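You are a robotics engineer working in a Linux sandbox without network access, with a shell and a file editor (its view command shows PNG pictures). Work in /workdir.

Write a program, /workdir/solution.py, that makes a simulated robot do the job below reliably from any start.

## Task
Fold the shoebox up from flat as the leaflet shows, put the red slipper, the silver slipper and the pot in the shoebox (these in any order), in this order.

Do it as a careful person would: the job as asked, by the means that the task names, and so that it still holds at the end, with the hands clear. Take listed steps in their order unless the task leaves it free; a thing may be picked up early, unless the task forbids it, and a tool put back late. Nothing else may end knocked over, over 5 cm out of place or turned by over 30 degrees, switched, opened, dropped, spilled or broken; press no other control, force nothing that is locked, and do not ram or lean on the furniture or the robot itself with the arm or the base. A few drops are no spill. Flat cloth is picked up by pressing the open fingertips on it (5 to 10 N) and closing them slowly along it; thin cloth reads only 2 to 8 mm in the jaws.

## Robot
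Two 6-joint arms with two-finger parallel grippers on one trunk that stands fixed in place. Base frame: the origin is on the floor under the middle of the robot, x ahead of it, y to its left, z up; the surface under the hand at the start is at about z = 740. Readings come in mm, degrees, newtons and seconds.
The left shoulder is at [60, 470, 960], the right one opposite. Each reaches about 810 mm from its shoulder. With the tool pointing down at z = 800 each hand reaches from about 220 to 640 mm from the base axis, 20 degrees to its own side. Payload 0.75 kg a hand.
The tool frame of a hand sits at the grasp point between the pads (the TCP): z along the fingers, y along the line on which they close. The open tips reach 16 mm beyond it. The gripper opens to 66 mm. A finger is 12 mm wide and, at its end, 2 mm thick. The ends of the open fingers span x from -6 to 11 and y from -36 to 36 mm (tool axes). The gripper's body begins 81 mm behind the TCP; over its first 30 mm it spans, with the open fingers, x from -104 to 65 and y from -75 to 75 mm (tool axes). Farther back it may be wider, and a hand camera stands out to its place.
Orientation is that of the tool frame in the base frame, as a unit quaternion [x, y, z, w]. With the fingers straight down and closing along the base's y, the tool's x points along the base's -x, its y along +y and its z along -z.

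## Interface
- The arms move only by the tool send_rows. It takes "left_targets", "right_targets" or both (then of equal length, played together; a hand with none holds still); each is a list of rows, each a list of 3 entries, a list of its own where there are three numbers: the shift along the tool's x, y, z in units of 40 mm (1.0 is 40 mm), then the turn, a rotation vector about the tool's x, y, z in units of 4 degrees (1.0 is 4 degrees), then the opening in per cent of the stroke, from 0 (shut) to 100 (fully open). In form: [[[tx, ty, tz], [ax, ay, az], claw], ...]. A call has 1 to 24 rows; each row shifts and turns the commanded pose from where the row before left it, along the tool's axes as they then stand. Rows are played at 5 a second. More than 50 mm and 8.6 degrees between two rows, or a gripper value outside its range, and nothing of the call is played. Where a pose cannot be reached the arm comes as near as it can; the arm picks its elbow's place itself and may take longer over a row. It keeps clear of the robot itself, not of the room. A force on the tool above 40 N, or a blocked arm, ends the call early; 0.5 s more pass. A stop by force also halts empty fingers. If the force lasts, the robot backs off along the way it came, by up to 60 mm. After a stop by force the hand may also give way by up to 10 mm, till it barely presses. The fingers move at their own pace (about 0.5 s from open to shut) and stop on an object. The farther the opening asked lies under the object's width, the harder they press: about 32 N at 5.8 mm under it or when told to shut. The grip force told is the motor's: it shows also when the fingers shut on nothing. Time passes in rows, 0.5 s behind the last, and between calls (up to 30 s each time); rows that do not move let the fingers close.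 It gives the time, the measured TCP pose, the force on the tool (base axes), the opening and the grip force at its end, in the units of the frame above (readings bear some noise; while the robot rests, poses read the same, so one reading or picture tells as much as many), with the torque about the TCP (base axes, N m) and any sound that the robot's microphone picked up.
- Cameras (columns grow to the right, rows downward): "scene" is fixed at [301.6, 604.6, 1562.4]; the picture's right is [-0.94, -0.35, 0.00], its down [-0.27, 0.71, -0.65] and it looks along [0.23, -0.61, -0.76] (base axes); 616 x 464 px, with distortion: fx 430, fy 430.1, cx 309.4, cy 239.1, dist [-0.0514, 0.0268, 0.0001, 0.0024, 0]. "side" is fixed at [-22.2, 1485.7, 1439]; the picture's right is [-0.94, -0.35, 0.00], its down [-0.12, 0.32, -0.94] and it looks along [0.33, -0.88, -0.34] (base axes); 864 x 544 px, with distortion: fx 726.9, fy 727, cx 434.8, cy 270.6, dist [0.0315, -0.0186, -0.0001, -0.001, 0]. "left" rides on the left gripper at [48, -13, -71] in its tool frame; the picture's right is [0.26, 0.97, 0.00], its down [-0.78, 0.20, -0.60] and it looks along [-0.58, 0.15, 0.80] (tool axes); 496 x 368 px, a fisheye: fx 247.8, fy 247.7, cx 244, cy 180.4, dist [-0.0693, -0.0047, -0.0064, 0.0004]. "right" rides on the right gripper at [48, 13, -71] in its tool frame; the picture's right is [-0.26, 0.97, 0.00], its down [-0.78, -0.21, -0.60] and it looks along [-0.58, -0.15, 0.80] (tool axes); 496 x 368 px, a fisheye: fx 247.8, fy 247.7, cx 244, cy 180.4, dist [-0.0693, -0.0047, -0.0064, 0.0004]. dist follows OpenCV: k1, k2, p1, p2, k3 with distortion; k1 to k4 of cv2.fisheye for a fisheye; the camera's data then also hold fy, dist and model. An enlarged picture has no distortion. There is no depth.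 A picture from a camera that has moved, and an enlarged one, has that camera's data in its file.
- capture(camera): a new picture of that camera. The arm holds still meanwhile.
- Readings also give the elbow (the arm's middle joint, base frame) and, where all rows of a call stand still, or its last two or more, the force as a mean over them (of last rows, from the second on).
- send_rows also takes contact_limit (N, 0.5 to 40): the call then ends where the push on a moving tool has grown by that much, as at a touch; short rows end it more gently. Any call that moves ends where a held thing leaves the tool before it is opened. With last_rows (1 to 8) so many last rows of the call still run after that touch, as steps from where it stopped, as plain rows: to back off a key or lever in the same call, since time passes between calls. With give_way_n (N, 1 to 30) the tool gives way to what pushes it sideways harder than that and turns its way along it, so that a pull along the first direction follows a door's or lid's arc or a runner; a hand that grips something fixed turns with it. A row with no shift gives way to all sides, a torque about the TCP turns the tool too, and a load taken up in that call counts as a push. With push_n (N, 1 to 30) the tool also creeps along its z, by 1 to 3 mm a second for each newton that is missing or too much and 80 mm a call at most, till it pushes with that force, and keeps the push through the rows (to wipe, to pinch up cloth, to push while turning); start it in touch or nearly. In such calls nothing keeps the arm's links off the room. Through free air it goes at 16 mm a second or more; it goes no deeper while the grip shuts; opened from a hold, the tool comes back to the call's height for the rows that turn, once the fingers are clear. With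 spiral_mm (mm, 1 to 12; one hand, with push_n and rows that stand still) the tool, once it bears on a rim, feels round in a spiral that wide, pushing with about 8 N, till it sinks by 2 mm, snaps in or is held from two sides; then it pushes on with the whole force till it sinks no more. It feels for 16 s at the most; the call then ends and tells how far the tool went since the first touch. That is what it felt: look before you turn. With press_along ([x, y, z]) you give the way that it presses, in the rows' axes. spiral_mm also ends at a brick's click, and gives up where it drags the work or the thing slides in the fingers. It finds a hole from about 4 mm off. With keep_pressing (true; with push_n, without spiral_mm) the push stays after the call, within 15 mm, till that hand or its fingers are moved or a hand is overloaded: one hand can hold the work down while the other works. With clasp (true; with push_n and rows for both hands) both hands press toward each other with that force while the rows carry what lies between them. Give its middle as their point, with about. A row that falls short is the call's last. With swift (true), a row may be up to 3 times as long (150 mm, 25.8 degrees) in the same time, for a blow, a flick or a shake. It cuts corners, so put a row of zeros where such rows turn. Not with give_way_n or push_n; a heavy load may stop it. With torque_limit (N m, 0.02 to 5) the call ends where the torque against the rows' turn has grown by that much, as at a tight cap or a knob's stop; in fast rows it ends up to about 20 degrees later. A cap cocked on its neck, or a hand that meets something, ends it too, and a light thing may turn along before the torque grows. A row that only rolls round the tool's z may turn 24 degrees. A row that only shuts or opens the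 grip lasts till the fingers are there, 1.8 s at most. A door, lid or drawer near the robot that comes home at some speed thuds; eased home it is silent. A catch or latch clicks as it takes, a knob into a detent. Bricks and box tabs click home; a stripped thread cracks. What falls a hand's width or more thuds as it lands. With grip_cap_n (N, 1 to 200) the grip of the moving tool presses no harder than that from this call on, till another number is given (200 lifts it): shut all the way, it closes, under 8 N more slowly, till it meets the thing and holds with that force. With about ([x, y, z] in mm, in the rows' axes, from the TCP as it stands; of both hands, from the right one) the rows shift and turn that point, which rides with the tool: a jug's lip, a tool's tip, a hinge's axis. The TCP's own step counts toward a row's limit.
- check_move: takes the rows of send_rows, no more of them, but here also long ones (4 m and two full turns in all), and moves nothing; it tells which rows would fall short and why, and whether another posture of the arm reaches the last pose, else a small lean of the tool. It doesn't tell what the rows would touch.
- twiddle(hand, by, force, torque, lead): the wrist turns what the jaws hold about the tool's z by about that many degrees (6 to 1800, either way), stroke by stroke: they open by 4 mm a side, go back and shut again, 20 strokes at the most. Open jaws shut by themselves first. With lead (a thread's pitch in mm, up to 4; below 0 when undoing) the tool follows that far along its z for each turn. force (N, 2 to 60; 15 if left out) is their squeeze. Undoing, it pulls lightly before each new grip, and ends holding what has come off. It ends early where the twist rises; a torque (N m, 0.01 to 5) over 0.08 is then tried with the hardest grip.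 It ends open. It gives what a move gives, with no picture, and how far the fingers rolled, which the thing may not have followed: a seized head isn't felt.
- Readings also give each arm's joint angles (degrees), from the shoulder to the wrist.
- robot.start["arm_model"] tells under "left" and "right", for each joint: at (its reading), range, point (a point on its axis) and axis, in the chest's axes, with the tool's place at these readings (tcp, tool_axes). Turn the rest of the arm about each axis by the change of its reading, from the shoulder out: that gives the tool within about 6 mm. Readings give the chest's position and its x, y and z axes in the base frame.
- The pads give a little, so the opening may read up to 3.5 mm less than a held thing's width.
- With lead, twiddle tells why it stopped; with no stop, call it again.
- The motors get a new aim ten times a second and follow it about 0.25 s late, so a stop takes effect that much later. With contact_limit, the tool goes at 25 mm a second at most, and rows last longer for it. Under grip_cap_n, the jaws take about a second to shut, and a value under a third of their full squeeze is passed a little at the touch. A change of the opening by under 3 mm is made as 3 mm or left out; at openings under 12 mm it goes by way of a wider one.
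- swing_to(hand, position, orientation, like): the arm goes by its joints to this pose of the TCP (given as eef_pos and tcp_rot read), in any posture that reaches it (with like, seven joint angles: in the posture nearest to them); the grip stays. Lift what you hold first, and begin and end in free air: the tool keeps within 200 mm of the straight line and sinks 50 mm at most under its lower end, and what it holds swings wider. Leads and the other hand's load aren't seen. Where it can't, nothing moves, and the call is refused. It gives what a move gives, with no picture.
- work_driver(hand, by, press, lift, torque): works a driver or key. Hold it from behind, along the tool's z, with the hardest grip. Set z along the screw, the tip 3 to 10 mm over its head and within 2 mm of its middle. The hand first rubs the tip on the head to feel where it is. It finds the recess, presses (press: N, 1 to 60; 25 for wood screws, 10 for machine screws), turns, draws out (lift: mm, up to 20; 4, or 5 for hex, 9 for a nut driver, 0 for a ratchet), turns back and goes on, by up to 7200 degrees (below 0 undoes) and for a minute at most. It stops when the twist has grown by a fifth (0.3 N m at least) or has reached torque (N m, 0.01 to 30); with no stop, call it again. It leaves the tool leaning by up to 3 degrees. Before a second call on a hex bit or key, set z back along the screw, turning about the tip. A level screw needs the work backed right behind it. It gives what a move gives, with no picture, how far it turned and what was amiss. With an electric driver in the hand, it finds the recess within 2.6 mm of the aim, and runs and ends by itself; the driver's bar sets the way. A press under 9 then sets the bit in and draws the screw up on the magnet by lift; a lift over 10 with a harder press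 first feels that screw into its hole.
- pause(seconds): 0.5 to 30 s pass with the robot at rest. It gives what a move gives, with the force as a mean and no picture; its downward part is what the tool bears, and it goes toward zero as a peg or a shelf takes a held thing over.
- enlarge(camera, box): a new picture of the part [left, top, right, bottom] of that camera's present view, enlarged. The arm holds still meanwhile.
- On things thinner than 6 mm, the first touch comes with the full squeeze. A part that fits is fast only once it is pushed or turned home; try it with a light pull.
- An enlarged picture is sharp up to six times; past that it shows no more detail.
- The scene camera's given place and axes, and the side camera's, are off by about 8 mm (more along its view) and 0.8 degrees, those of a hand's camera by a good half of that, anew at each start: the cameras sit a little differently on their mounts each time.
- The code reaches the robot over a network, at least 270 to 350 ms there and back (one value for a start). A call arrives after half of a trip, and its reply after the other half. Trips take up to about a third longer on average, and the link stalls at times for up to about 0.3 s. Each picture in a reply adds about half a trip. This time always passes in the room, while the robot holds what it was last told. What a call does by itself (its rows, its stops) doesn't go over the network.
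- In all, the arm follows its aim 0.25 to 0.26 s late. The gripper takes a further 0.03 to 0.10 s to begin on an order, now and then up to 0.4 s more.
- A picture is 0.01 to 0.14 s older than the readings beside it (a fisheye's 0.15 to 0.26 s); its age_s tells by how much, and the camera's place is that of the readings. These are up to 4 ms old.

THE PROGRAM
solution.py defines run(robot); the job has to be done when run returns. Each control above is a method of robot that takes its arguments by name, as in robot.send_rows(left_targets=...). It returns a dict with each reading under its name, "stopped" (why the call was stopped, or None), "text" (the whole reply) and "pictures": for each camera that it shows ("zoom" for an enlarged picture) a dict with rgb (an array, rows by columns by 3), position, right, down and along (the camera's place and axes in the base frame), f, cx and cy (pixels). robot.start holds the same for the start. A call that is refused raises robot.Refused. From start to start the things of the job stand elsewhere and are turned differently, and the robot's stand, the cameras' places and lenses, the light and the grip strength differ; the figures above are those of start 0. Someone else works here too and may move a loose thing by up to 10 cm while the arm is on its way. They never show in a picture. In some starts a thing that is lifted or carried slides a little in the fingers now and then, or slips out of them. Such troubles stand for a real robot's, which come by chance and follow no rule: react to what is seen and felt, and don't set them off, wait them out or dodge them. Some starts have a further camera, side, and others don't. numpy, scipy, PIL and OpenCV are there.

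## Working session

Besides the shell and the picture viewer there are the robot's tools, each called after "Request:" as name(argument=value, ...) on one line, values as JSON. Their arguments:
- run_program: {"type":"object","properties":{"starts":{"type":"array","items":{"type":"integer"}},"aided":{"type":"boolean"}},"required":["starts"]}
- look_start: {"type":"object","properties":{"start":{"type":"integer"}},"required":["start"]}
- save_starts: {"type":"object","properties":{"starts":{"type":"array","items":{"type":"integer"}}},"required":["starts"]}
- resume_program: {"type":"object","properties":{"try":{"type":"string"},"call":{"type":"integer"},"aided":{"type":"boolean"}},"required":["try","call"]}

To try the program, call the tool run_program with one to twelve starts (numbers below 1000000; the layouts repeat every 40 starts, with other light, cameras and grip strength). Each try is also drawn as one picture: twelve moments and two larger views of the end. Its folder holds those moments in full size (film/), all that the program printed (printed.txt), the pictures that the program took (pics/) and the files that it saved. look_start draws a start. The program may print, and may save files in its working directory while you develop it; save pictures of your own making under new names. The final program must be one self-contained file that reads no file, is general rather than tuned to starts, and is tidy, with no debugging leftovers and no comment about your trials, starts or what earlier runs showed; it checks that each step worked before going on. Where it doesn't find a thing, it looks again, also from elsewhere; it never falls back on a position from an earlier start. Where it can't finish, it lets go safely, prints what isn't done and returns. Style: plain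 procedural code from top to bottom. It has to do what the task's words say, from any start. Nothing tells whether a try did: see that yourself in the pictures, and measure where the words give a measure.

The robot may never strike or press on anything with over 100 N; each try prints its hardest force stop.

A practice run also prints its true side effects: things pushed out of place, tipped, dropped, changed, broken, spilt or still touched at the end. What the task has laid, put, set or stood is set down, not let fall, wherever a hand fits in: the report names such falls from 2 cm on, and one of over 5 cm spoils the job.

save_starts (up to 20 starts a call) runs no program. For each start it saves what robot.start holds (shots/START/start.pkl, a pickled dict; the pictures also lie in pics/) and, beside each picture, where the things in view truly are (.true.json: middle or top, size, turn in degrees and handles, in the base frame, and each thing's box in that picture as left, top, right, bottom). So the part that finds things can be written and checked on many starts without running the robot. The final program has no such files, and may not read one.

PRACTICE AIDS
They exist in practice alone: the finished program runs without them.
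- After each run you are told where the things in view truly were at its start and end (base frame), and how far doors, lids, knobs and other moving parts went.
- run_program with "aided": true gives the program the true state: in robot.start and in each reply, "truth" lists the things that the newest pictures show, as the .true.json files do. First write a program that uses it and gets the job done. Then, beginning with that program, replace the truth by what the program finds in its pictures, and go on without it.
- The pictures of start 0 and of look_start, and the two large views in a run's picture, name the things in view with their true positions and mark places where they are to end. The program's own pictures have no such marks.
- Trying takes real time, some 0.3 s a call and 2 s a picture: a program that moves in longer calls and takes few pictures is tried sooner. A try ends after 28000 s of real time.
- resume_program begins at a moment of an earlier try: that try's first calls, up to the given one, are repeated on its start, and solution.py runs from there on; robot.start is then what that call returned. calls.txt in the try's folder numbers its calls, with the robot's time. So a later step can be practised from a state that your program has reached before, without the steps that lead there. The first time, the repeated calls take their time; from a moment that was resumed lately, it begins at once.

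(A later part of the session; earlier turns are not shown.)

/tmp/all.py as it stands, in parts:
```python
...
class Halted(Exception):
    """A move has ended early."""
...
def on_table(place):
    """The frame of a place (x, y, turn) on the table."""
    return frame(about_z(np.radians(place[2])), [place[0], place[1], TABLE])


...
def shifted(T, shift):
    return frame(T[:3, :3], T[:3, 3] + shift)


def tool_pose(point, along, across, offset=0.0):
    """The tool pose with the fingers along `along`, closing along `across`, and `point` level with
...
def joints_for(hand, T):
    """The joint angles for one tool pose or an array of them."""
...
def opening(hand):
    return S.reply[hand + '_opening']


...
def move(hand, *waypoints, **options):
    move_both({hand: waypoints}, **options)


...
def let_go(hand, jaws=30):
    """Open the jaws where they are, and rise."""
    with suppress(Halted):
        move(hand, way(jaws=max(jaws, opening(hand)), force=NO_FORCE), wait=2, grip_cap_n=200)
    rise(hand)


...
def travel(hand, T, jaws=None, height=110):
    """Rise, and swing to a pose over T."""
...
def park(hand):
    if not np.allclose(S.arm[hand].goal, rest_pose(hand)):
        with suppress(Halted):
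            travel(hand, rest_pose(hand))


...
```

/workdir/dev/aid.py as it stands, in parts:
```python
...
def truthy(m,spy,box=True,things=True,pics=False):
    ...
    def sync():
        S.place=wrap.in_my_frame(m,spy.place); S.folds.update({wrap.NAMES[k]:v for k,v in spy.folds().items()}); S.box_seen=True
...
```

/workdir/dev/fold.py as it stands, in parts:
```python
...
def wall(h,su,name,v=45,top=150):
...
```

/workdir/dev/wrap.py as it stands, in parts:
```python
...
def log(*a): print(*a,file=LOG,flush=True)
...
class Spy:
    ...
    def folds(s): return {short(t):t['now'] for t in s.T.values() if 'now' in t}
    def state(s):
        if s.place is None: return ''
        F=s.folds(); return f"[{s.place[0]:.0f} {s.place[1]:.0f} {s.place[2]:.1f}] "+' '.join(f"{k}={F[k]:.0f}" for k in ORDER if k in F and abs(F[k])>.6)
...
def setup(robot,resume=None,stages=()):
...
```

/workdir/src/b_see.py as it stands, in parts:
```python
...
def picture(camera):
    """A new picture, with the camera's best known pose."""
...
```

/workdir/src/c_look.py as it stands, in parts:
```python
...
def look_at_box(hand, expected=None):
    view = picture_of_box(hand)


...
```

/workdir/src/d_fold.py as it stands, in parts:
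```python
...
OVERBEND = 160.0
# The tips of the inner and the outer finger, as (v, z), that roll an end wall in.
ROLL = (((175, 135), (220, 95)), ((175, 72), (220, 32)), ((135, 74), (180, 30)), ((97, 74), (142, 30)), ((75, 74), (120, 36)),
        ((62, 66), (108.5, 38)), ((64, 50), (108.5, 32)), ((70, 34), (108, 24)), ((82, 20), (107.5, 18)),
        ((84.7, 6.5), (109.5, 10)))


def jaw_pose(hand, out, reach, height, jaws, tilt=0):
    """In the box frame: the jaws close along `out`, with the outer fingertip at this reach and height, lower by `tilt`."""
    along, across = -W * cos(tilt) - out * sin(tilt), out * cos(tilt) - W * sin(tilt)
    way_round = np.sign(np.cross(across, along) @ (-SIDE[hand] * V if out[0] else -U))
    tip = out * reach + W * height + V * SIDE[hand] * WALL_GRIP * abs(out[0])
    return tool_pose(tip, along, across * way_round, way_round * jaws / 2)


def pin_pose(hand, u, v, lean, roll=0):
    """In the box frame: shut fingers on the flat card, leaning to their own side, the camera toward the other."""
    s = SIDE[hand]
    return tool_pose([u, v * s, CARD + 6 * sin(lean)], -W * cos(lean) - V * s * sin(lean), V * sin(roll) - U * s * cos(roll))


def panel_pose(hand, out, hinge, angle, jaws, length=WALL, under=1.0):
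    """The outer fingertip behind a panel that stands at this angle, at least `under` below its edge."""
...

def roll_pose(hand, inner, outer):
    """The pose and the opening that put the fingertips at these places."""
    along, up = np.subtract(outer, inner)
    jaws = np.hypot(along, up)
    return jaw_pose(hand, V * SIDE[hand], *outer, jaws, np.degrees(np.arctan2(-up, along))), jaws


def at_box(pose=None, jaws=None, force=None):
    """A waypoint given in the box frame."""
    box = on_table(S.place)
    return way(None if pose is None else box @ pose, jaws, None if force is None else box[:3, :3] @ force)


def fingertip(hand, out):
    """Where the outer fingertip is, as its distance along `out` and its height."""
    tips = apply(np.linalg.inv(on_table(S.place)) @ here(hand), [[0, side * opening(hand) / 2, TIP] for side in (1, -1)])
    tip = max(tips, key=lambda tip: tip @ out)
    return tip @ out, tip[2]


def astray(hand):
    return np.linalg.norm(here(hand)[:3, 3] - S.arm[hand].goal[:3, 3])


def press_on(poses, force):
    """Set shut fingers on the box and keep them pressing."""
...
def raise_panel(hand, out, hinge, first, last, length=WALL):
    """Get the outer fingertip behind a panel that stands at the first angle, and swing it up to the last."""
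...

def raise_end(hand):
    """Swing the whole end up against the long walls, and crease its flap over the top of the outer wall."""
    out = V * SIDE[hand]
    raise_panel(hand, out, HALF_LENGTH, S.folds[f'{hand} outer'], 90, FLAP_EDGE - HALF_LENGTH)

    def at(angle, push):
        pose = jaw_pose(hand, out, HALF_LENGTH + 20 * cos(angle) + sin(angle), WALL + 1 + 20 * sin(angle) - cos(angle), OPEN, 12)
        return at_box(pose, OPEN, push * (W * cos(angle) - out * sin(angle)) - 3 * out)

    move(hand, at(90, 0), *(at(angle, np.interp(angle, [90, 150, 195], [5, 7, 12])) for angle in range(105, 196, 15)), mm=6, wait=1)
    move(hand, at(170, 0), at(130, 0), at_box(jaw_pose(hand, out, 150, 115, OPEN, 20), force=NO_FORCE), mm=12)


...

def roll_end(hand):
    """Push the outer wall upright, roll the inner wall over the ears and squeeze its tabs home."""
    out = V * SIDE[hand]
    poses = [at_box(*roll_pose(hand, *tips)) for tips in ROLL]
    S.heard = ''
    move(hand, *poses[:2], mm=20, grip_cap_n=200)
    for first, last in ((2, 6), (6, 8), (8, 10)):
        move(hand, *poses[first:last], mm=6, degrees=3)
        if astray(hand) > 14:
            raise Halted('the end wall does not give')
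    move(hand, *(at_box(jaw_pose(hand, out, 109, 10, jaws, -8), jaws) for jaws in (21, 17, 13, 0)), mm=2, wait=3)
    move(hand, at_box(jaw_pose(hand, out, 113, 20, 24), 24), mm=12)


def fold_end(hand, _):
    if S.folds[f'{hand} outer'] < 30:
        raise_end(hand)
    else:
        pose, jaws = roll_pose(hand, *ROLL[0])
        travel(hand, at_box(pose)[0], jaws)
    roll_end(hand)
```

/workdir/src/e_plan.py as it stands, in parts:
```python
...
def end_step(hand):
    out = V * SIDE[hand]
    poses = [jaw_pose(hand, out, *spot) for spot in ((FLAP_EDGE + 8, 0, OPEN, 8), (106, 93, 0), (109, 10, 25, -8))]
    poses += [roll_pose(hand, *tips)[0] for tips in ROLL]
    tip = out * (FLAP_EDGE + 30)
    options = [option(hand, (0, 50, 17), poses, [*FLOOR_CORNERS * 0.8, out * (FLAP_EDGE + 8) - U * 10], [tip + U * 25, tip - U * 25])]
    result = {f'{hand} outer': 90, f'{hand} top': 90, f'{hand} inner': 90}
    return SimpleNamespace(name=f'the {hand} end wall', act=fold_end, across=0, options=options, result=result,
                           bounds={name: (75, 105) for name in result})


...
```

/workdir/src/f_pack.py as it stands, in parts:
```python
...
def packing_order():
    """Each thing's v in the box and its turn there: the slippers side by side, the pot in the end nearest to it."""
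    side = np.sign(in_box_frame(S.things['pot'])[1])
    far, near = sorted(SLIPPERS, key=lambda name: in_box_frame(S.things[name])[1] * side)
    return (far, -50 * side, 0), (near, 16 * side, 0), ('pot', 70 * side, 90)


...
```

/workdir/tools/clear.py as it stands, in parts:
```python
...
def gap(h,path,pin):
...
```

```bash
cd /workdir; grep -E 'RES|STOP|raise_' runs/041_start39/log.txt | sed -E 's/ +/ /g; s/[LR][FB]E=-?[0-9]+ ?//g' | cut -c1-130
```

```text
> raise_end @230 [372 -8 4.3] FW=90 BW=89 LWT=1 RWT=1
#239 440s raise_panel:870 R[-0 2 0] F[ 2 -1 2] o65.9/2 
#240 442s raise_panel:881 R[ 0 2 -1] F[-2 -5 -6] o65.9/2 ROW=2 RWT=2 RIW=2 
#241 444s raise_panel:881 R[ 1 1 -0] F[-2 -4 -6] o65.9/2 [372_-7_4.2] ROW=6 RWT=5 RIW=5 
#242 446s raise_panel:881 R[1 3 1] F[-0 -2 -6] o65.7/0 FW=89 BW=88 ROW=16 RWT=11 RIW=11 
#243 448s raise_panel:881 R[0 4 0] F[-4 -4 -2] o53.6/0 FW=85 BW=84 ROW=41 RWT=10 RIW=9 
#244 450s raise_panel:881 R[1 3 1] F[-7 -7 -0] o32.9/0 FW=84 BW=82 ROW=66 RWT=9 RIW=8 
#245 452s raise_panel:881 R[-1 1 0] F[-6 -8 0] o26.0/0 ROW=84 RWT=7 RIW=6 
#246 455s raise_end:922 R[-1 5 0] F[-5 -9 2] o65.9/0 FW=83 ROW=94 RWT=14 RIW=10 
#247 456s raise_end:922 R[-2 2 -5] F[-4 -7 5] o65.9/0 [372_-7_4.3] FW=73 BW=73 ROW=108 RWT=3 RIW=2 
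#248 458s raise_end:922 R[-2 3 2] F[2 1 9] o65.7/2 FW=72 BW=71 ROW=112 RWT=1 
#249 461s raise_end:923 R[-1 1 -0] F[ 6 6 -2] o65.9/0 FW=70 BW=70 ROW=56 RIW=1 
< raise_end @249 -> None est [364.3 -9.4 4.5] [372 -7 4.3] FW=70 BW=70 LWT=1 ROW=56 RWT=1 RIW=1
RES roll 118.4 9.8 7.0 sum 16.8 walls 70.6 70.1 o54.1/0.1 tip 110.4,36.7 
RES roll 131.9 9.7 1.4 sum 11.1 walls 64.5 64.3 o39.9/1.0 tip 101.9,34.2 
RES roll 137.2 1.1 1.2 sum 2.3 walls 50.2 50.1 o25.3/0.1 tip 105.2,22.1 
RES roll 149.2 1.1 1.2 sum 2.3 walls 38.9 38.8 o25.3/0.1 tip 104.7,19.7 
RES j21 151.8 1.1 1.2 sum 2.3 walls 37.6 37.5 o21.3/0.0 tip 107.8,15.0 
RES j17 150.3 1.1 1.2 sum 2.3 walls 37.5 37.5 o17.3/0.0 tip 108.1,12.5 
RES j14 148.4 1.1 1.2 sum 2.3 walls 40.8 40.7 o14.2/0.1 tip 107.5,12.4 
RES j11 146.1 1.1 1.2 sum 2.3 walls 41.3 41.2 o11.2/0.0 tip 108.1,10.0 
RES j8 143.7 1.1 1.2 sum 2.3 walls 40.6 40.5 o8.2/0.1 tip 108.5,9.7 
RES cap8 127.9 3.9 3.5 sum 7.4 walls 50.0 49.9 o0.2/0.1 tip 102.5,8.7 
RES full 127.7 4.0 3.6 sum 7.6 walls 51.6 51.5 o0.2/0.0 tip 102.2,8.7 
RES open14 125.4 1.1 1.2 sum 2.3 walls 52.1 52.0 o13.7/0.0 tip 110.2,16.2 
RES cap4 119.6 2.5 2.2 sum 4.7 walls 53.6 53.5 o0.0/4.1 tip 103.1,18.6 
RES down 118.4 5.0 6.4 sum 11.4 walls 57.9 57.8 o0.0/3.9 tip 99.0,14.2 
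RES full 120.7 10.3 10.1 sum 20.4 walls 58.0 57.9 o0.0/4.3 tip 100.9,7.8 
RES up 114.3 3.0 2.7 sum 5.7 walls 58.5 58.4 o0.0/3.6 tip 104.2,22.6 
RES down 120.4 -1.5 -2.0 sum -3.5 walls 61.1 61.0 o0.0/4.0 tip 94.5,18.5 
RES end [373 -6 4.7] FW=64 BW=64 LOW=1 ROW=87 RWT=2 RIW=2
> raise_end @283 [374 -7 4.5] FW=64 BW=67 ROW=50 RWT=23 RIW=59
#292 545s raise_panel:870 L[1 0 1] F[-1 6 4] o65.9/0 [374_-7_4.2] 
#293 547s raise_panel:881 L[ 1 0 -2] F[-2 7 -6] o65.9/0 LOW=1 LWT=3 LIW=3 
#294 549s raise_panel:881 L[ 2 -0 -1] F[-3 6 -5] o65.9/0 [374_-8_4.2] LOW=2 LWT=9 LIW=9 
#295 552s raise_panel:881 L[ 2 -2 2] F[-3 4 -4] o65.9/0 LOW=14 LWT=14 LIW=13 
#296 554s raise_panel:881 L[ 2 -3 0] F[-6 8 0] o53.8/1 [374_-8_4.3] LOW=42 LWT=10 LIW=9 
#297 556s raise_panel:881 L[ 0 -3 0] F[-6 8 0] o32.1/0 LOW=66 LIW=8 
#298 558s raise_panel:881 L[ 1 -3 -0] F[-7 9 -0] o26.4/0 LOW=84 LWT=9 LIW=7 
#299 560s raise_end:922 L[-2 -6 0] F[-7 9 2] o65.9/0 FW=65 LOW=99 LWT=6 LIW=4 
#300 562s raise_end:922 L[-3 -2 -5] F[-5 8 5] o65.9/0 FW=66 LOW=109 LWT=4 LIW=2 
#301 563s raise_end:922 L[ -5 5 -12] F[ 1 -1 3] o65.9/0 FW=65 LOW=108 LWT=2 LIW=1 
#302 566s raise_end:923 L[ 1 -2 0] F[ 6 -7 -1] o65.9/0 FW=64 BW=65 LOW=57 RIW=60 
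< raise_end @302 -> None est [366.3 -8.4 4.7] [374 -8 4.3] FW=64 BW=65 LOW=57 LWT=2 LIW=1 ROW=50 RWT=22 RIW=60
RES roll 120.7 8.3 5.7 sum 14.0 walls 64.6 64.8 o53.2/0.0 tip 109.3,37.0 
RES roll 133.6 12.6 4.6 sum 17.2 walls 61.5 64.8 o39.9/1.8 tip 100.0,34.6 
RES roll 140.7 2.2 1.4 sum 3.6 walls 47.1 64.8 o25.6/0.0 tip 103.5,22.7 
RES roll 152.8 2.2 1.4 sum 3.6 walls 37.9 64.8 o25.6/0.0 tip 103.2,19.9 
RES j18 154.7 2.2 1.4 sum 3.6 walls 37.0 64.8 o18.1/0.0 tip 107.1,13.2 
RES cap3 151.6 2.2 1.4 sum 3.6 walls 40.5 64.8 o0.9/0.0 tip 102.0,9.4 
RES cap8 148.2 2.2 1.4 sum 3.6 walls 40.7 64.8 o0.9/0.1 tip 102.2,9.7 
RES full 145.5 2.2 1.4 sum 3.6 walls 40.9 64.8 o0.9/0.2 tip 101.8,10.0 
RES open14 141.9 2.2 1.4 sum 3.6 walls 40.6 64.8 o13.9/0.3 tip 107.4,17.8 
RES cap4 118.8 2.9 1.6 sum 4.5 walls 52.0 64.8 o0.0/6.7 tip 101.5,19.3 
RES down 120.1 3.0 2.4 sum 5.4 walls 55.3 64.8 o0.0/5.9 tip 97.9,15.9 
RES full 124.5 -0.5 -1.6 sum -2.1 walls 55.5 64.8 o0.0/7.1 tip 97.0,15.5 
RES up 113.5 3.4 2.1 sum 5.5 walls 56.8 64.8 o0.0/6.7 tip 102.6,24.2 
RES down 128.7 -8.0 -9.5 sum -17.5 walls 60.6 64.8 o0.0/6.5 tip 95.7,16.7 
RES end [375 -9 4.1] FW=62 BW=62 LOW=88 LWT=1 LIW=1 ROW=49 RWT=21 RIW=61
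```

```bash
cd /workdir; python - <<'EOF'
p='/workdir/src/d_fold.py'; s=open(p).read()
a=s.index("def raise_end"); b=s.index("def roll_end")
s=s[:a]+'''def raise_end(hand, first):
    """Swing the whole end up against the ears, and crease its flap over the top of the outer wall."""
    out = V * SIDE[hand]
    raise_panel(hand, out, HALF_LENGTH, first, 90, FLAP_EDGE - HALF_LENGTH)
    arc = [at_box(shifted(panel_pose(hand, out, HALF_LENGTH, a, 26, WALL + 4), W * WALL), force=-3 * out * sin(a)) for a in range(100, 161, 10)]
    move(hand, *arc, way(force=NO_FORCE), *arc[-3:0:-2], at_box(jaw_pose(hand, out, 150, 125, 26), force=NO_FORCE), mm=12)


'''+s[b:]
a=s.index("# The tips of the inner"); b=s.index("def jaw_pose")
s=s[:a]+'''# The way of the inner and the outer fingertip, as (v, z), that rolls an end wall in, and the push downward.
# The flap is pressed down close to the outer wall on the way, so that the fold there is the sharper one and seats the tabs.
ROLL = (((175, 135), (220, 95), 0), ((175, 72), (220, 32), 0), ((135, 74), (180, 30), 0), ((97, 74), (142, 30), 0),
        ((75, 74), (120, 36), 0), ((62, 66), (108.5, 38), 2), ((86, 61), (108.5, 44), 6), ((87, 53), (108.5, 42), 11),
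        ((88, 68), (108.5, 47), 0), ((66, 71), (108.5, 40), 0), ((64, 50), (108.5, 32), 2), ((70, 34), (108, 24), 2),
        ((82, 20), (107.5, 18), 1), ((84.7, 8.5), (109.5, 12), 0))


'''+s[b:]
a=s.index("def roll_pose"); b=s.index("def at_box")
s=s[:a]+'''def roll_pose(hand, inner, outer, push):
    """The pose and the opening that put the fingertips at these places, and the force."""
    along, up = np.subtract(outer, inner)
    jaws = np.hypot(along, up)
    return jaw_pose(hand, V * SIDE[hand], *outer, jaws, np.degrees(np.arctan2(-up, along))), jaws, -W * push


'''+s[b:]
open(p,'w').write(s)
EOF
cat > solution.py <<'EOF'
import sys; sys.path.insert(0,'/workdir/dev')
import wrap, aid, numpy as np, cv2
from wrap import log
def run(robot):
    m,spy=wrap.setup(robot,resume=('038_start39',229),stages=('raise_end',))
    aid.truthy(m,spy,pics=True); S=m.S; U,V,W=np.eye(3); way,at_box=m.way,m.at_box
    m.picture('scene'); m.sync(); mv=m.move
    class Done(Exception): pass
    for h in ('right','left'):
        out=V*m.SIDE[h]; X=h[0].upper()
        def go(tag,*w,**k):
            try: mv(h,*w,**k)
            except m.Halted as e: log('RES halted',e)
            F=spy.folds(); t=m.fingertip(h,out); r=S.reply
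            log(f"RES {tag:10s} {F[X+'OW']:.1f} {F[X+'WT']:.1f} {F[X+'IW']:.1f} sum {F[X+'WT']+F[X+'IW']:.1f} walls {F['FW']:.1f} {F['BW']:.1f} o{m.opening(h):.1f}/{r[h+'_finger_force']:.1f} tip {t[0]:.1f},{t[1]:.1f} {S.heard}")
            if S.heard or F[X+'OW']>104: raise Done
        def P(v,z,j,t,jaws=None,force=None): return at_box(m.jaw_pose(h,out,v,z,j,t),j if jaws is None else jaws,force)
        def roll():
            S.heard=''; poses=[at_box(*m.roll_pose(h,*t)) for t in m.ROLL]
            mv(h,*poses[:2],mm=20,grip_cap_n=200); go('roll',*poses[2:5],mm=6,degrees=3)
            for k in range(5,len(poses)): go(f'roll{k}',poses[k],mm=6,degrees=3)
        m.raise_end(h,0)
        try:
            roll()
            if h=='right':
                for j in (21,17,14,11,8): go(f'j{j}',P(108.5,10,j,-8),mm=2,wait=2)
            else:
                go('j18',P(108.5,12,18,-8),mm=2,wait=1)
                go('cap3',P(107,9,8,-8,0),wait=6,grip_cap_n=3)
            go('cap8',P(107,9,8,-8,0),wait=3,grip_cap_n=8)
            go('full',P(107,9,8,-8,0),wait=3,grip_cap_n=200)
            go('open14',P(108.5,18,14,-8),mm=2,wait=2)
            go('cap4',P(107,18,7,-8,0),wait=4,grip_cap_n=4)
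            go('down',P(107,6,7,-8,0,-14*W+6*out),mm=2,wait=2)
            go('full',way(force=0*W),wait=3,grip_cap_n=200)
            go('up',P(107,24,7,-8,0,0*W),mm=2,wait=2)
            go('down',P(107,6,7,-8,0),mm=2,wait=2)
        except Done: pass
        m.let_go(h,24); m.look_at_box(h); log('RES end',spy.state())
        if h=='right':
            m.park('left'); m.press_on({'right':m.pin_pose('right',0,50,17)},20); m.look_at_box('left')
    m.park('left'); m.park('right')
EOF
```

```text
(no output)
```

Request:
resume_program(try="038_start39", call=229, aided=true)

```text
start 39: the program ran to its end; ended at 620 s after 96 calls; force stops 0; side effects: none; picture: runs/042_start39/film.png
truly, at the start (base frame, mm): shoebox middle [411.0, -17.0, 741.0], turned -91.0 degrees; red slipper middle [403.0, 336.0, 758.0], turned -56.0 degrees; shoebox inside top [415.0, -17.0, 742.0], turned -91.0 degrees; silver slipper middle [327.0, -298.0, 758.0], turned 14.0 degrees; pot middle [534.0, -286.0, 759.0], turned -86.0 degrees; shoebox left front ear middle [311.0, 123.0, 741.0], turned to 0.0 degrees (shut 90.0, open 0.0); shoebox right front ear middle [305.0, -152.0, 741.0], turned to 0.0 degrees (shut 90.0, open 0.0); shoebox right outer wall middle [408.0, -152.0, 741.0], turned to 0.0 degrees (shut 90.0, open 0.0); shoebox right wall top middle [407.0, -182.0, 741.0], turned to 0.0 degrees (shut 90.0, open 0.0); shoebox front wall middle [307.0, -15.0, 741.0], turned to 0.0 degrees (shut 90.0, open 0.0); shoebox right inner wall middle [407.0, -213.0, 741.0], turned to 0.0 degrees (shut 90.0, open 0.0); shoebox left outer wall middle [414.0, 117.0, 741.0], turned to 0.0 degrees (shut 90.0, open 0.0); shoebox left wall top middle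 [415.0, 148.0, 741.0], turned to 0.0 degrees (shut 90.0, open 0.0); shoebox left inner wall middle [416.0, 178.0, 741.0], turned to 0.0 degrees (shut 90.0, open 0.0); shoebox right back ear middle [511.0, -157.0, 741.0], turned to 0.0 degrees (shut 90.0, open 0.0); shoebox left back ear middle [517.0, 118.0, 741.0], turned to 0.0 degrees (shut 90.0, open 0.0)
truly, at the end (base frame, mm): shoebox middle [372.0, -9.0, 741.0], turned -87.0 degrees; red slipper middle [403.0, 336.0, 758.0], turned -56.0 degrees; shoebox inside top [376.0, -9.0, 742.0], turned -87.0 degrees; silver slipper middle [309.0, -364.0, 758.0], turned 13.0 degrees; pot middle [534.0, -286.0, 759.0], turned -86.0 degrees; shoebox right wall top middle [378.0, -113.0, 798.0], turned to 80.2 degrees (shut 90.0, open 0.0); shoebox right front ear middle [335.0, -115.0, 770.0], turned to 89.6 degrees (shut 90.0, open 0.0); shoebox right outer wall middle [379.0, -115.0, 770.0], turned to 89.6 degrees (shut 90.0, open 0.0); shoebox left wall top middle [366.0, 95.0, 798.0], turned to 87.5 degrees (shut 90.0, open 0.0); shoebox right inner wall middle [378.0, -110.0, 771.0], turned to 98.9 degrees (shut 90.0, open 0.0); shoebox right back ear middle [422.0, -110.0, 770.0], turned to 89.6 degrees (shut 90.0, open 0.0); shoebox left outer wall middle [366.0, 97.0, 770.0], turned to 89.5 degrees (shut 90.0, open 0.0); shoebox left front ear middle [323.0, 92.0, 770.0], turned to 89.6 degrees (shut 90.0, open 0.0); shoebox left inner wall middle [366.0, 92.0, 770.0], turned to 91.8 degrees (shut 90.0, open 0.0); shoebox left back ear middle [409.0, 97.0, 770.0], turned to 89.6 degrees (shut 90.0, open 0.0); shoebox front wall middle [295.0, -14.0, 770.0], turned to 86.5 degrees (shut 90.0, open 0.0)
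truly, parts that move: shoebox left front ear turns from 90 (shut) to 0 (open) degrees: 0 at the start, 0 to 96.8 on the way, 89.6 at the end; shoebox right front ear turns from 90 (shut) to 0 (open) degrees: 0 at the start, 0 to 110.1 on the way, 89.6 at the end; shoebox right outer wall turns from 90 (shut) to 0 (open) degrees: 0 at the start, -0.1 to 92.9 on the way, 89.6 at the end; shoebox right wall top turns from 90 (shut) to 0 (open) degrees: 0 at the start, 0 to 88.3 on the way, 80.2 at the end; shoebox front wall turns from 90 (shut) to 0 (open) degrees: 0 at the start, 0 to 89.6 on the way, 86.5 at the end; shoebox right inner wall turns from 90 (shut) to 0 (open) degrees: 0 at the start, 0 to 107.8 on the way, 98.9 at the end; shoebox left outer wall turns from 90 (shut) to 0 (open) degrees: 0 at the start, -0.1 to 91 on the way, 89.5 at the end; shoebox left wall top turns from 90 (shut) to 0 (open) degrees: 0 at the start, 0 to 101.8 on the way, 87.5 at the end
```

```bash
cd /workdir; grep -E 'RES|STOP|raise_end' runs/042_start39/log.txt | sed -E 's/ +/ /g; s/[LR][FB]E=-?[0-9]+ ?//g' | cut -c1-130
```

```text
> raise_end @230 [372 -8 4.3] FW=90 BW=89 LWT=1 RWT=1
#242 454s raise_end:920 R[-1 -0 -0] F[ 7 8 -2] o25.8/0 FW=83 ROW=45 RWT=23 RIW=1 
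< raise_end @242 -> None est [364.3 -9.4 4.5] [372 -7 4.2] FW=83 BW=82 LWT=1 ROW=45 RWT=23 RIW=1
RES roll 92.9 46.8 8.0 sum 54.8 walls 82.2 81.0 o59.5/0.1 tip 119.9,37.4 
RES roll5 92.8 66.7 11.2 sum 77.9 walls 82.1 80.9 o53.4/0.2 tip 109.6,37.8 
RES roll6 82.7 83.9 11.3 sum 95.2 walls 84.1 84.1 o28.9/1.3 tip 109.3,42.9 
#247 467s R[-3 -1 -5] F[-2 -1 1] o24.1/0 FW=86 BW=86 ROW=86 RWT=62 RIW=73 STOP stopped in row 4 (right hand): the held thing left 
RES roll7 86.7 62.1 77.3 sum 139.4 walls 85.9 85.9 o24.5/2.9 tip 109.8,35.6 
RES roll8 81.6 50.5 45.6 sum 96.1 walls 85.9 85.9 o27.7/1.1 tip 109.8,42.8 
RES roll9 79.0 48.9 44.4 sum 93.3 walls 85.8 85.8 o53.0/0.6 tip 110.8,36.3 
RES roll10 80.0 57.1 60.3 sum 117.4 walls 85.8 85.7 o46.9/0.2 tip 109.5,29.3 
RES roll11 86.2 61.2 75.2 sum 136.4 walls 85.8 85.8 o37.8/0.7 tip 107.4,21.5 
RES roll12 88.6 80.6 76.9 sum 157.5 walls 85.8 85.8 o25.6/0.1 tip 107.1,16.3 
RES roll13 89.0 86.9 77.2 sum 164.1 walls 85.8 85.8 o25.6/0.2 tip 109.0,10.8 
RES j21 89.1 88.3 79.6 sum 167.9 walls 85.8 85.8 o21.1/0.9 tip 107.5,8.2 
#257 483s R[-0 -1 -3] F[-2 -3 0] o16.9/0 [372_-7_4.8] RWT=75 RIW=99 STOP stopped in row 3 (right hand): the held thing left the to
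RES j17 89.4 75.4 99.2 sum 174.6 walls 85.8 85.7 o16.9/0.0 tip 109.4,7.6 
RES j14 89.5 74.8 100.3 sum 175.1 walls 85.8 85.7 o14.2/0.9 tip 107.7,7.9 
RES j11 89.7 74.3 105.9 sum 180.2 walls 85.8 85.7 o10.8/0.8 tip 109.0,7.4 
RES j8 89.8 73.6 106.6 sum 180.2 walls 85.8 85.7 o9.7/1.9 tip 108.1,7.6 
RES cap8 90.4 73.3 107.0 sum 180.3 walls 85.8 85.7 o7.0/9.1 tip 105.4,7.4 
RES full 90.4 73.3 106.9 sum 180.2 walls 85.8 85.7 o7.0/9.7 tip 105.3,7.4 
RES open14 89.4 73.2 100.7 sum 173.9 walls 85.8 85.7 o14.2/0.5 tip 107.2,15.9 
RES cap4 90.2 72.4 107.8 sum 180.2 walls 85.8 85.7 o7.2/3.9 tip 105.7,16.3 
RES down 90.4 82.4 98.0 sum 180.4 walls 85.8 85.7 o6.7/16.0 tip 105.8,7.3 
RES full 90.4 83.3 97.2 sum 180.5 walls 85.8 85.7 o6.7/16.3 tip 105.6,7.4 
RES up 90.3 80.9 99.5 sum 180.4 walls 85.8 85.7 o6.3/15.1 tip 105.2,15.1 
RES down 90.4 81.6 98.8 sum 180.4 walls 85.8 85.7 o6.7/16.5 tip 105.8,7.6 
RES end [371 -8 4.2] FW=86 BW=86 LOW=1 ROW=90 RWT=81 RIW=98
> raise_end @286 [371 -7 4.2] FW=86 BW=86 ROW=90 RWT=81 RIW=98
#298 566s raise_end:920 L[ 2 -1 1] F[ 8 -8 -1] o26.4/0 LOW=45 LWT=23 LIW=1 
< raise_end @298 -> None est [363.5 -9. 4.4] [372 -8 4.1] FW=85 BW=85 LOW=45 LWT=23 LIW=1 ROW=90 RWT=81 RIW=98
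RES roll 91.0 53.7 10.1 sum 63.8 walls 84.9 84.8 o59.1/0.2 tip 120.9,34.8 
RES roll5 90.4 73.6 10.3 sum 83.9 walls 84.9 84.8 o53.0/0.1 tip 109.5,36.4 
RES roll6 84.1 87.3 9.2 sum 96.5 walls 84.8 84.8 o26.4/1.1 tip 109.6,43.5 
RES roll7 86.2 77.5 50.9 sum 128.4 walls 86.0 84.8 o24.3/2.3 tip 110.2,38.5 
RES roll8 85.6 51.9 28.7 sum 80.6 walls 86.0 84.8 o27.9/0.8 tip 108.3,46.0 
RES roll9 84.9 54.4 29.2 sum 83.6 walls 86.0 84.8 o53.0/0.4 tip 108.6,38.5 
RES roll10 86.5 73.7 37.6 sum 111.3 walls 86.0 84.8 o46.9/0.5 tip 108.3,30.3 
RES roll11 87.5 85.9 45.7 sum 131.6 walls 86.0 84.8 o37.8/0.6 tip 106.5,23.8 
RES roll12 89.8 101.1 52.8 sum 153.9 walls 86.0 84.8 o24.5/0.7 tip 105.5,19.5 
RES roll13 89.8 101.8 59.3 sum 161.1 walls 86.0 84.8 o24.3/0.2 tip 107.0,13.7 
RES j18 90.2 86.5 80.6 sum 167.1 walls 86.0 84.8 o18.6/2.4 tip 106.6,14.0 
RES cap3 89.1 87.8 80.3 sum 168.1 walls 86.0 84.8 o18.6/2.3 tip 107.5,14.0 
RES cap8 90.1 80.7 89.1 sum 169.8 walls 86.0 84.8 o15.8/6.0 tip 106.2,13.9 
RES full 90.4 72.1 108.1 sum 180.2 walls 86.0 84.8 o6.5/16.8 tip 105.2,13.8 
RES open14 89.5 73.6 102.8 sum 176.4 walls 86.0 84.8 o13.5/0.1 tip 106.7,19.5 
RES cap4 90.4 72.0 105.7 sum 177.7 walls 86.0 84.8 o8.7/5.0 tip 105.2,19.6 
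RES down 90.0 88.3 92.2 sum 180.5 walls 86.1 84.8 o8.4/4.1 tip 108.0,3.3 click, click
RES end [372 -9 3.5] FW=86 BW=86 LOW=90 LWT=88 LIW=92 ROW=90 RWT=80 RIW=99
```

```bash
cd /workdir; python - <<'EOF'
p='/workdir/src/d_fold.py'; s=open(p).read()
a=s.index("# The way of the inner"); b=s.index("def jaw_pose")
s=s[:a]+'''# The tips of the inner and the outer finger, as (v, z), that roll an end wall in.
ROLL = (((175, 135), (220, 95)), ((175, 72), (220, 32)), ((135, 74), (180, 30)), ((97, 74), (142, 30)), ((75, 74), (120, 36)),
        ((62, 66), (108.5, 38)), ((64, 50), (108.5, 32)), ((70, 34), (108, 24)), ((82, 20), (107.5, 18)),
        ((86, 14), (108.5, 17)))


'''+s[b:]
a=s.index("def roll_pose"); b=s.index("def at_box")
s=s[:a]+'''def roll_pose(hand, inner, outer):
    """The pose and the opening that put the fingertips at these places."""
    along, up = np.subtract(outer, inner)
    jaws = np.hypot(along, up)
    return jaw_pose(hand, V * SIDE[hand], *outer, jaws, np.degrees(np.arctan2(-up, along))), jaws


def seat_pose(hand):
    """Shut fingertips on the inner edge of an end wall's top."""
    s = SIDE[hand]
    return tool_pose([0, 101 * s, WALL + CARD], -W * cos(5) - V * s * sin(5), -U * s)


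'''+s[b:]
a=s.index("def roll_end")
s=s[:a]+'''def roll_end(hand):
    """Push the outer wall upright, roll the inner wall over the ears, and stroke it down into its slots."""
    out = V * SIDE[hand]
    poses = [at_box(*roll_pose(hand, *tips)) for tips in ROLL]
    move(hand, *poses[:2], mm=20, grip_cap_n=200)
    for first, last in ((2, 6), (6, 8), (8, 10)):
        move(hand, *poses[first:last], mm=6, degrees=3)
        if astray(hand) > 14:
            raise Halted('the end wall does not give')

    def at(height, jaws, force=None):
        return at_box(jaw_pose(hand, out, 107, height, jaws, -8), jaws, force)

    for pull in (7, 10):
        move(hand, way(jaws=15, force=NO_FORCE), at(19, 15), at(19, 8), way(), way(), mm=4)
        move(hand, at(18, 8, pull * out - 6 * W), at(5, 8, pull * (out - 1.8 * W)), mm=2, wait=1)
        if S.heard.count('click') >= 2:
            break
    move(hand, way(force=NO_FORCE), at_box(jaw_pose(hand, out, 113, 20, 24), 24), mm=12)


def fold_end(hand, _):
    outer, bend = S.folds[f'{hand} outer'], S.folds[f'{hand} top'] + S.folds[f'{hand} inner']
    S.heard = ''
    if outer < 30 or bend < 15:
        raise_end(hand, outer + bend / 2)
    else:
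        pose, jaws = roll_pose(hand, *ROLL[0])
        travel(hand, at_box(pose)[0], jaws)
    roll_end(hand)
    if S.heard.count('click') < 2:
        press_on({hand: seat_pose(hand)}, 24)


'''
open(p,'w').write(s)
p='/workdir/src/e_plan.py'; s=open(p).read()
s=s.replace("((FLAP_EDGE + 8, 0, OPEN, 8), (106, 93, 0), (109, 10, 25, -8))]","((FLAP_EDGE + 8, 0, OPEN, 8), (106, 105, 26), (60, 73, 26), (107, 5, 8, -8))]")
s=s.replace("poses += [roll_pose(hand, *tips)[0] for tips in ROLL]","poses += [seat_pose(hand), *(roll_pose(hand, *tips)[0] for tips in ROLL)]")
s=s.replace("bounds={name: (75, 105) for name in result})","bounds={name: (75, 106) for name in result})")
open(p,'w').write(s)
p='/workdir/src/f_pack.py'; s=open(p).read()
s=s.replace("(far, -50 * side, 0), (near, 16 * side, 0), ('pot', 70 * side, 90)","(far, -52 * side, 0), (near, 13 * side, 0), ('pot', 67 * side, 90)")
open(p,'w').write(s)
EOF
cat > /tmp/c1.py <<'EOF'
import sys; sys.path.insert(0,'/workdir/tools')
from clear import *
for h in ('left','right'):
    pin=m.pin_pose(m.OTHER[h],0,50,17); T=m.seat_pose(h); print(T[:3,0], gap(h,[(T,3)],pin), np.degrees(m.joints_for(h,m.on_table([370,0,0])@T)))
    print(m.pin_pose(h,0,50,17)[:3,0])
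EOF
python /tmp/c1.py
```

```text
[ 0.  -1.   0.1] (61, 0, 'cam', 'cam') [ 48.5  33.7  89.3   4.1  53.4 136.1]
[ 0.  -1.   0.3]
[-0.   1.   0.1] (61, 0, 'cam', 'cam') [ 48.5  33.7  89.3   4.1  53.4 136.1]
[-0.   1.   0.3]
```

```bash
cd /workdir; sed -i 's/-W \* cos(5) - V \* s \* sin(5), -U \* s)/-W * cos(8) - V * s * sin(8), U * s)/' src/d_fold.py; python /tmp/c1.py
cat > solution.py <<'EOF'
import sys; sys.path.insert(0,'/workdir/dev')
import wrap, aid
def run(robot):
    m,spy=wrap.setup(robot,stages=('calibrate','set_aside','drag_box','do_step','put_in'))
    aid.truthy(m,spy,pics=True)
    m.run(spy)
EOF
cat > tools/sm.sh <<'EOF'
#!/bin/bash
# summary of stages
for d in /workdir/runs/$1_start*; do echo "== $(basename $d) $(grep '^#' $d/log.txt | tail -1 | cut -d' ' -f1,2)"; grep -E 'HALTED|STOP|click|PRINT|thud|REFUSED|out of reach' $d/log.txt | grep -v 'held thing' | sed -E 's/ +/ /g; s/; the commanded.*//; s/stopped in //' | cut -c1-${2:-170}; grep '^<' $d/log.txt | tail -1 | sed -E 's/.*est//; s/ +/ /g' | cut -c1-170; done
EOF
chmod +x tools/sm.sh
```

```text
[ 0.   1.  -0.1] (53, 0, 'housing', 'cam') [ 47.6  32.5  91.8   7.   50.1 -46.7]
[ 0.  -1.   0.3]
[ 0.  -1.  -0.1] (53, 0, 'housing', 'cam') [ 47.6  32.5  91.8   7.   50.1 -46.7]
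[-0.   1.   0.3]
```

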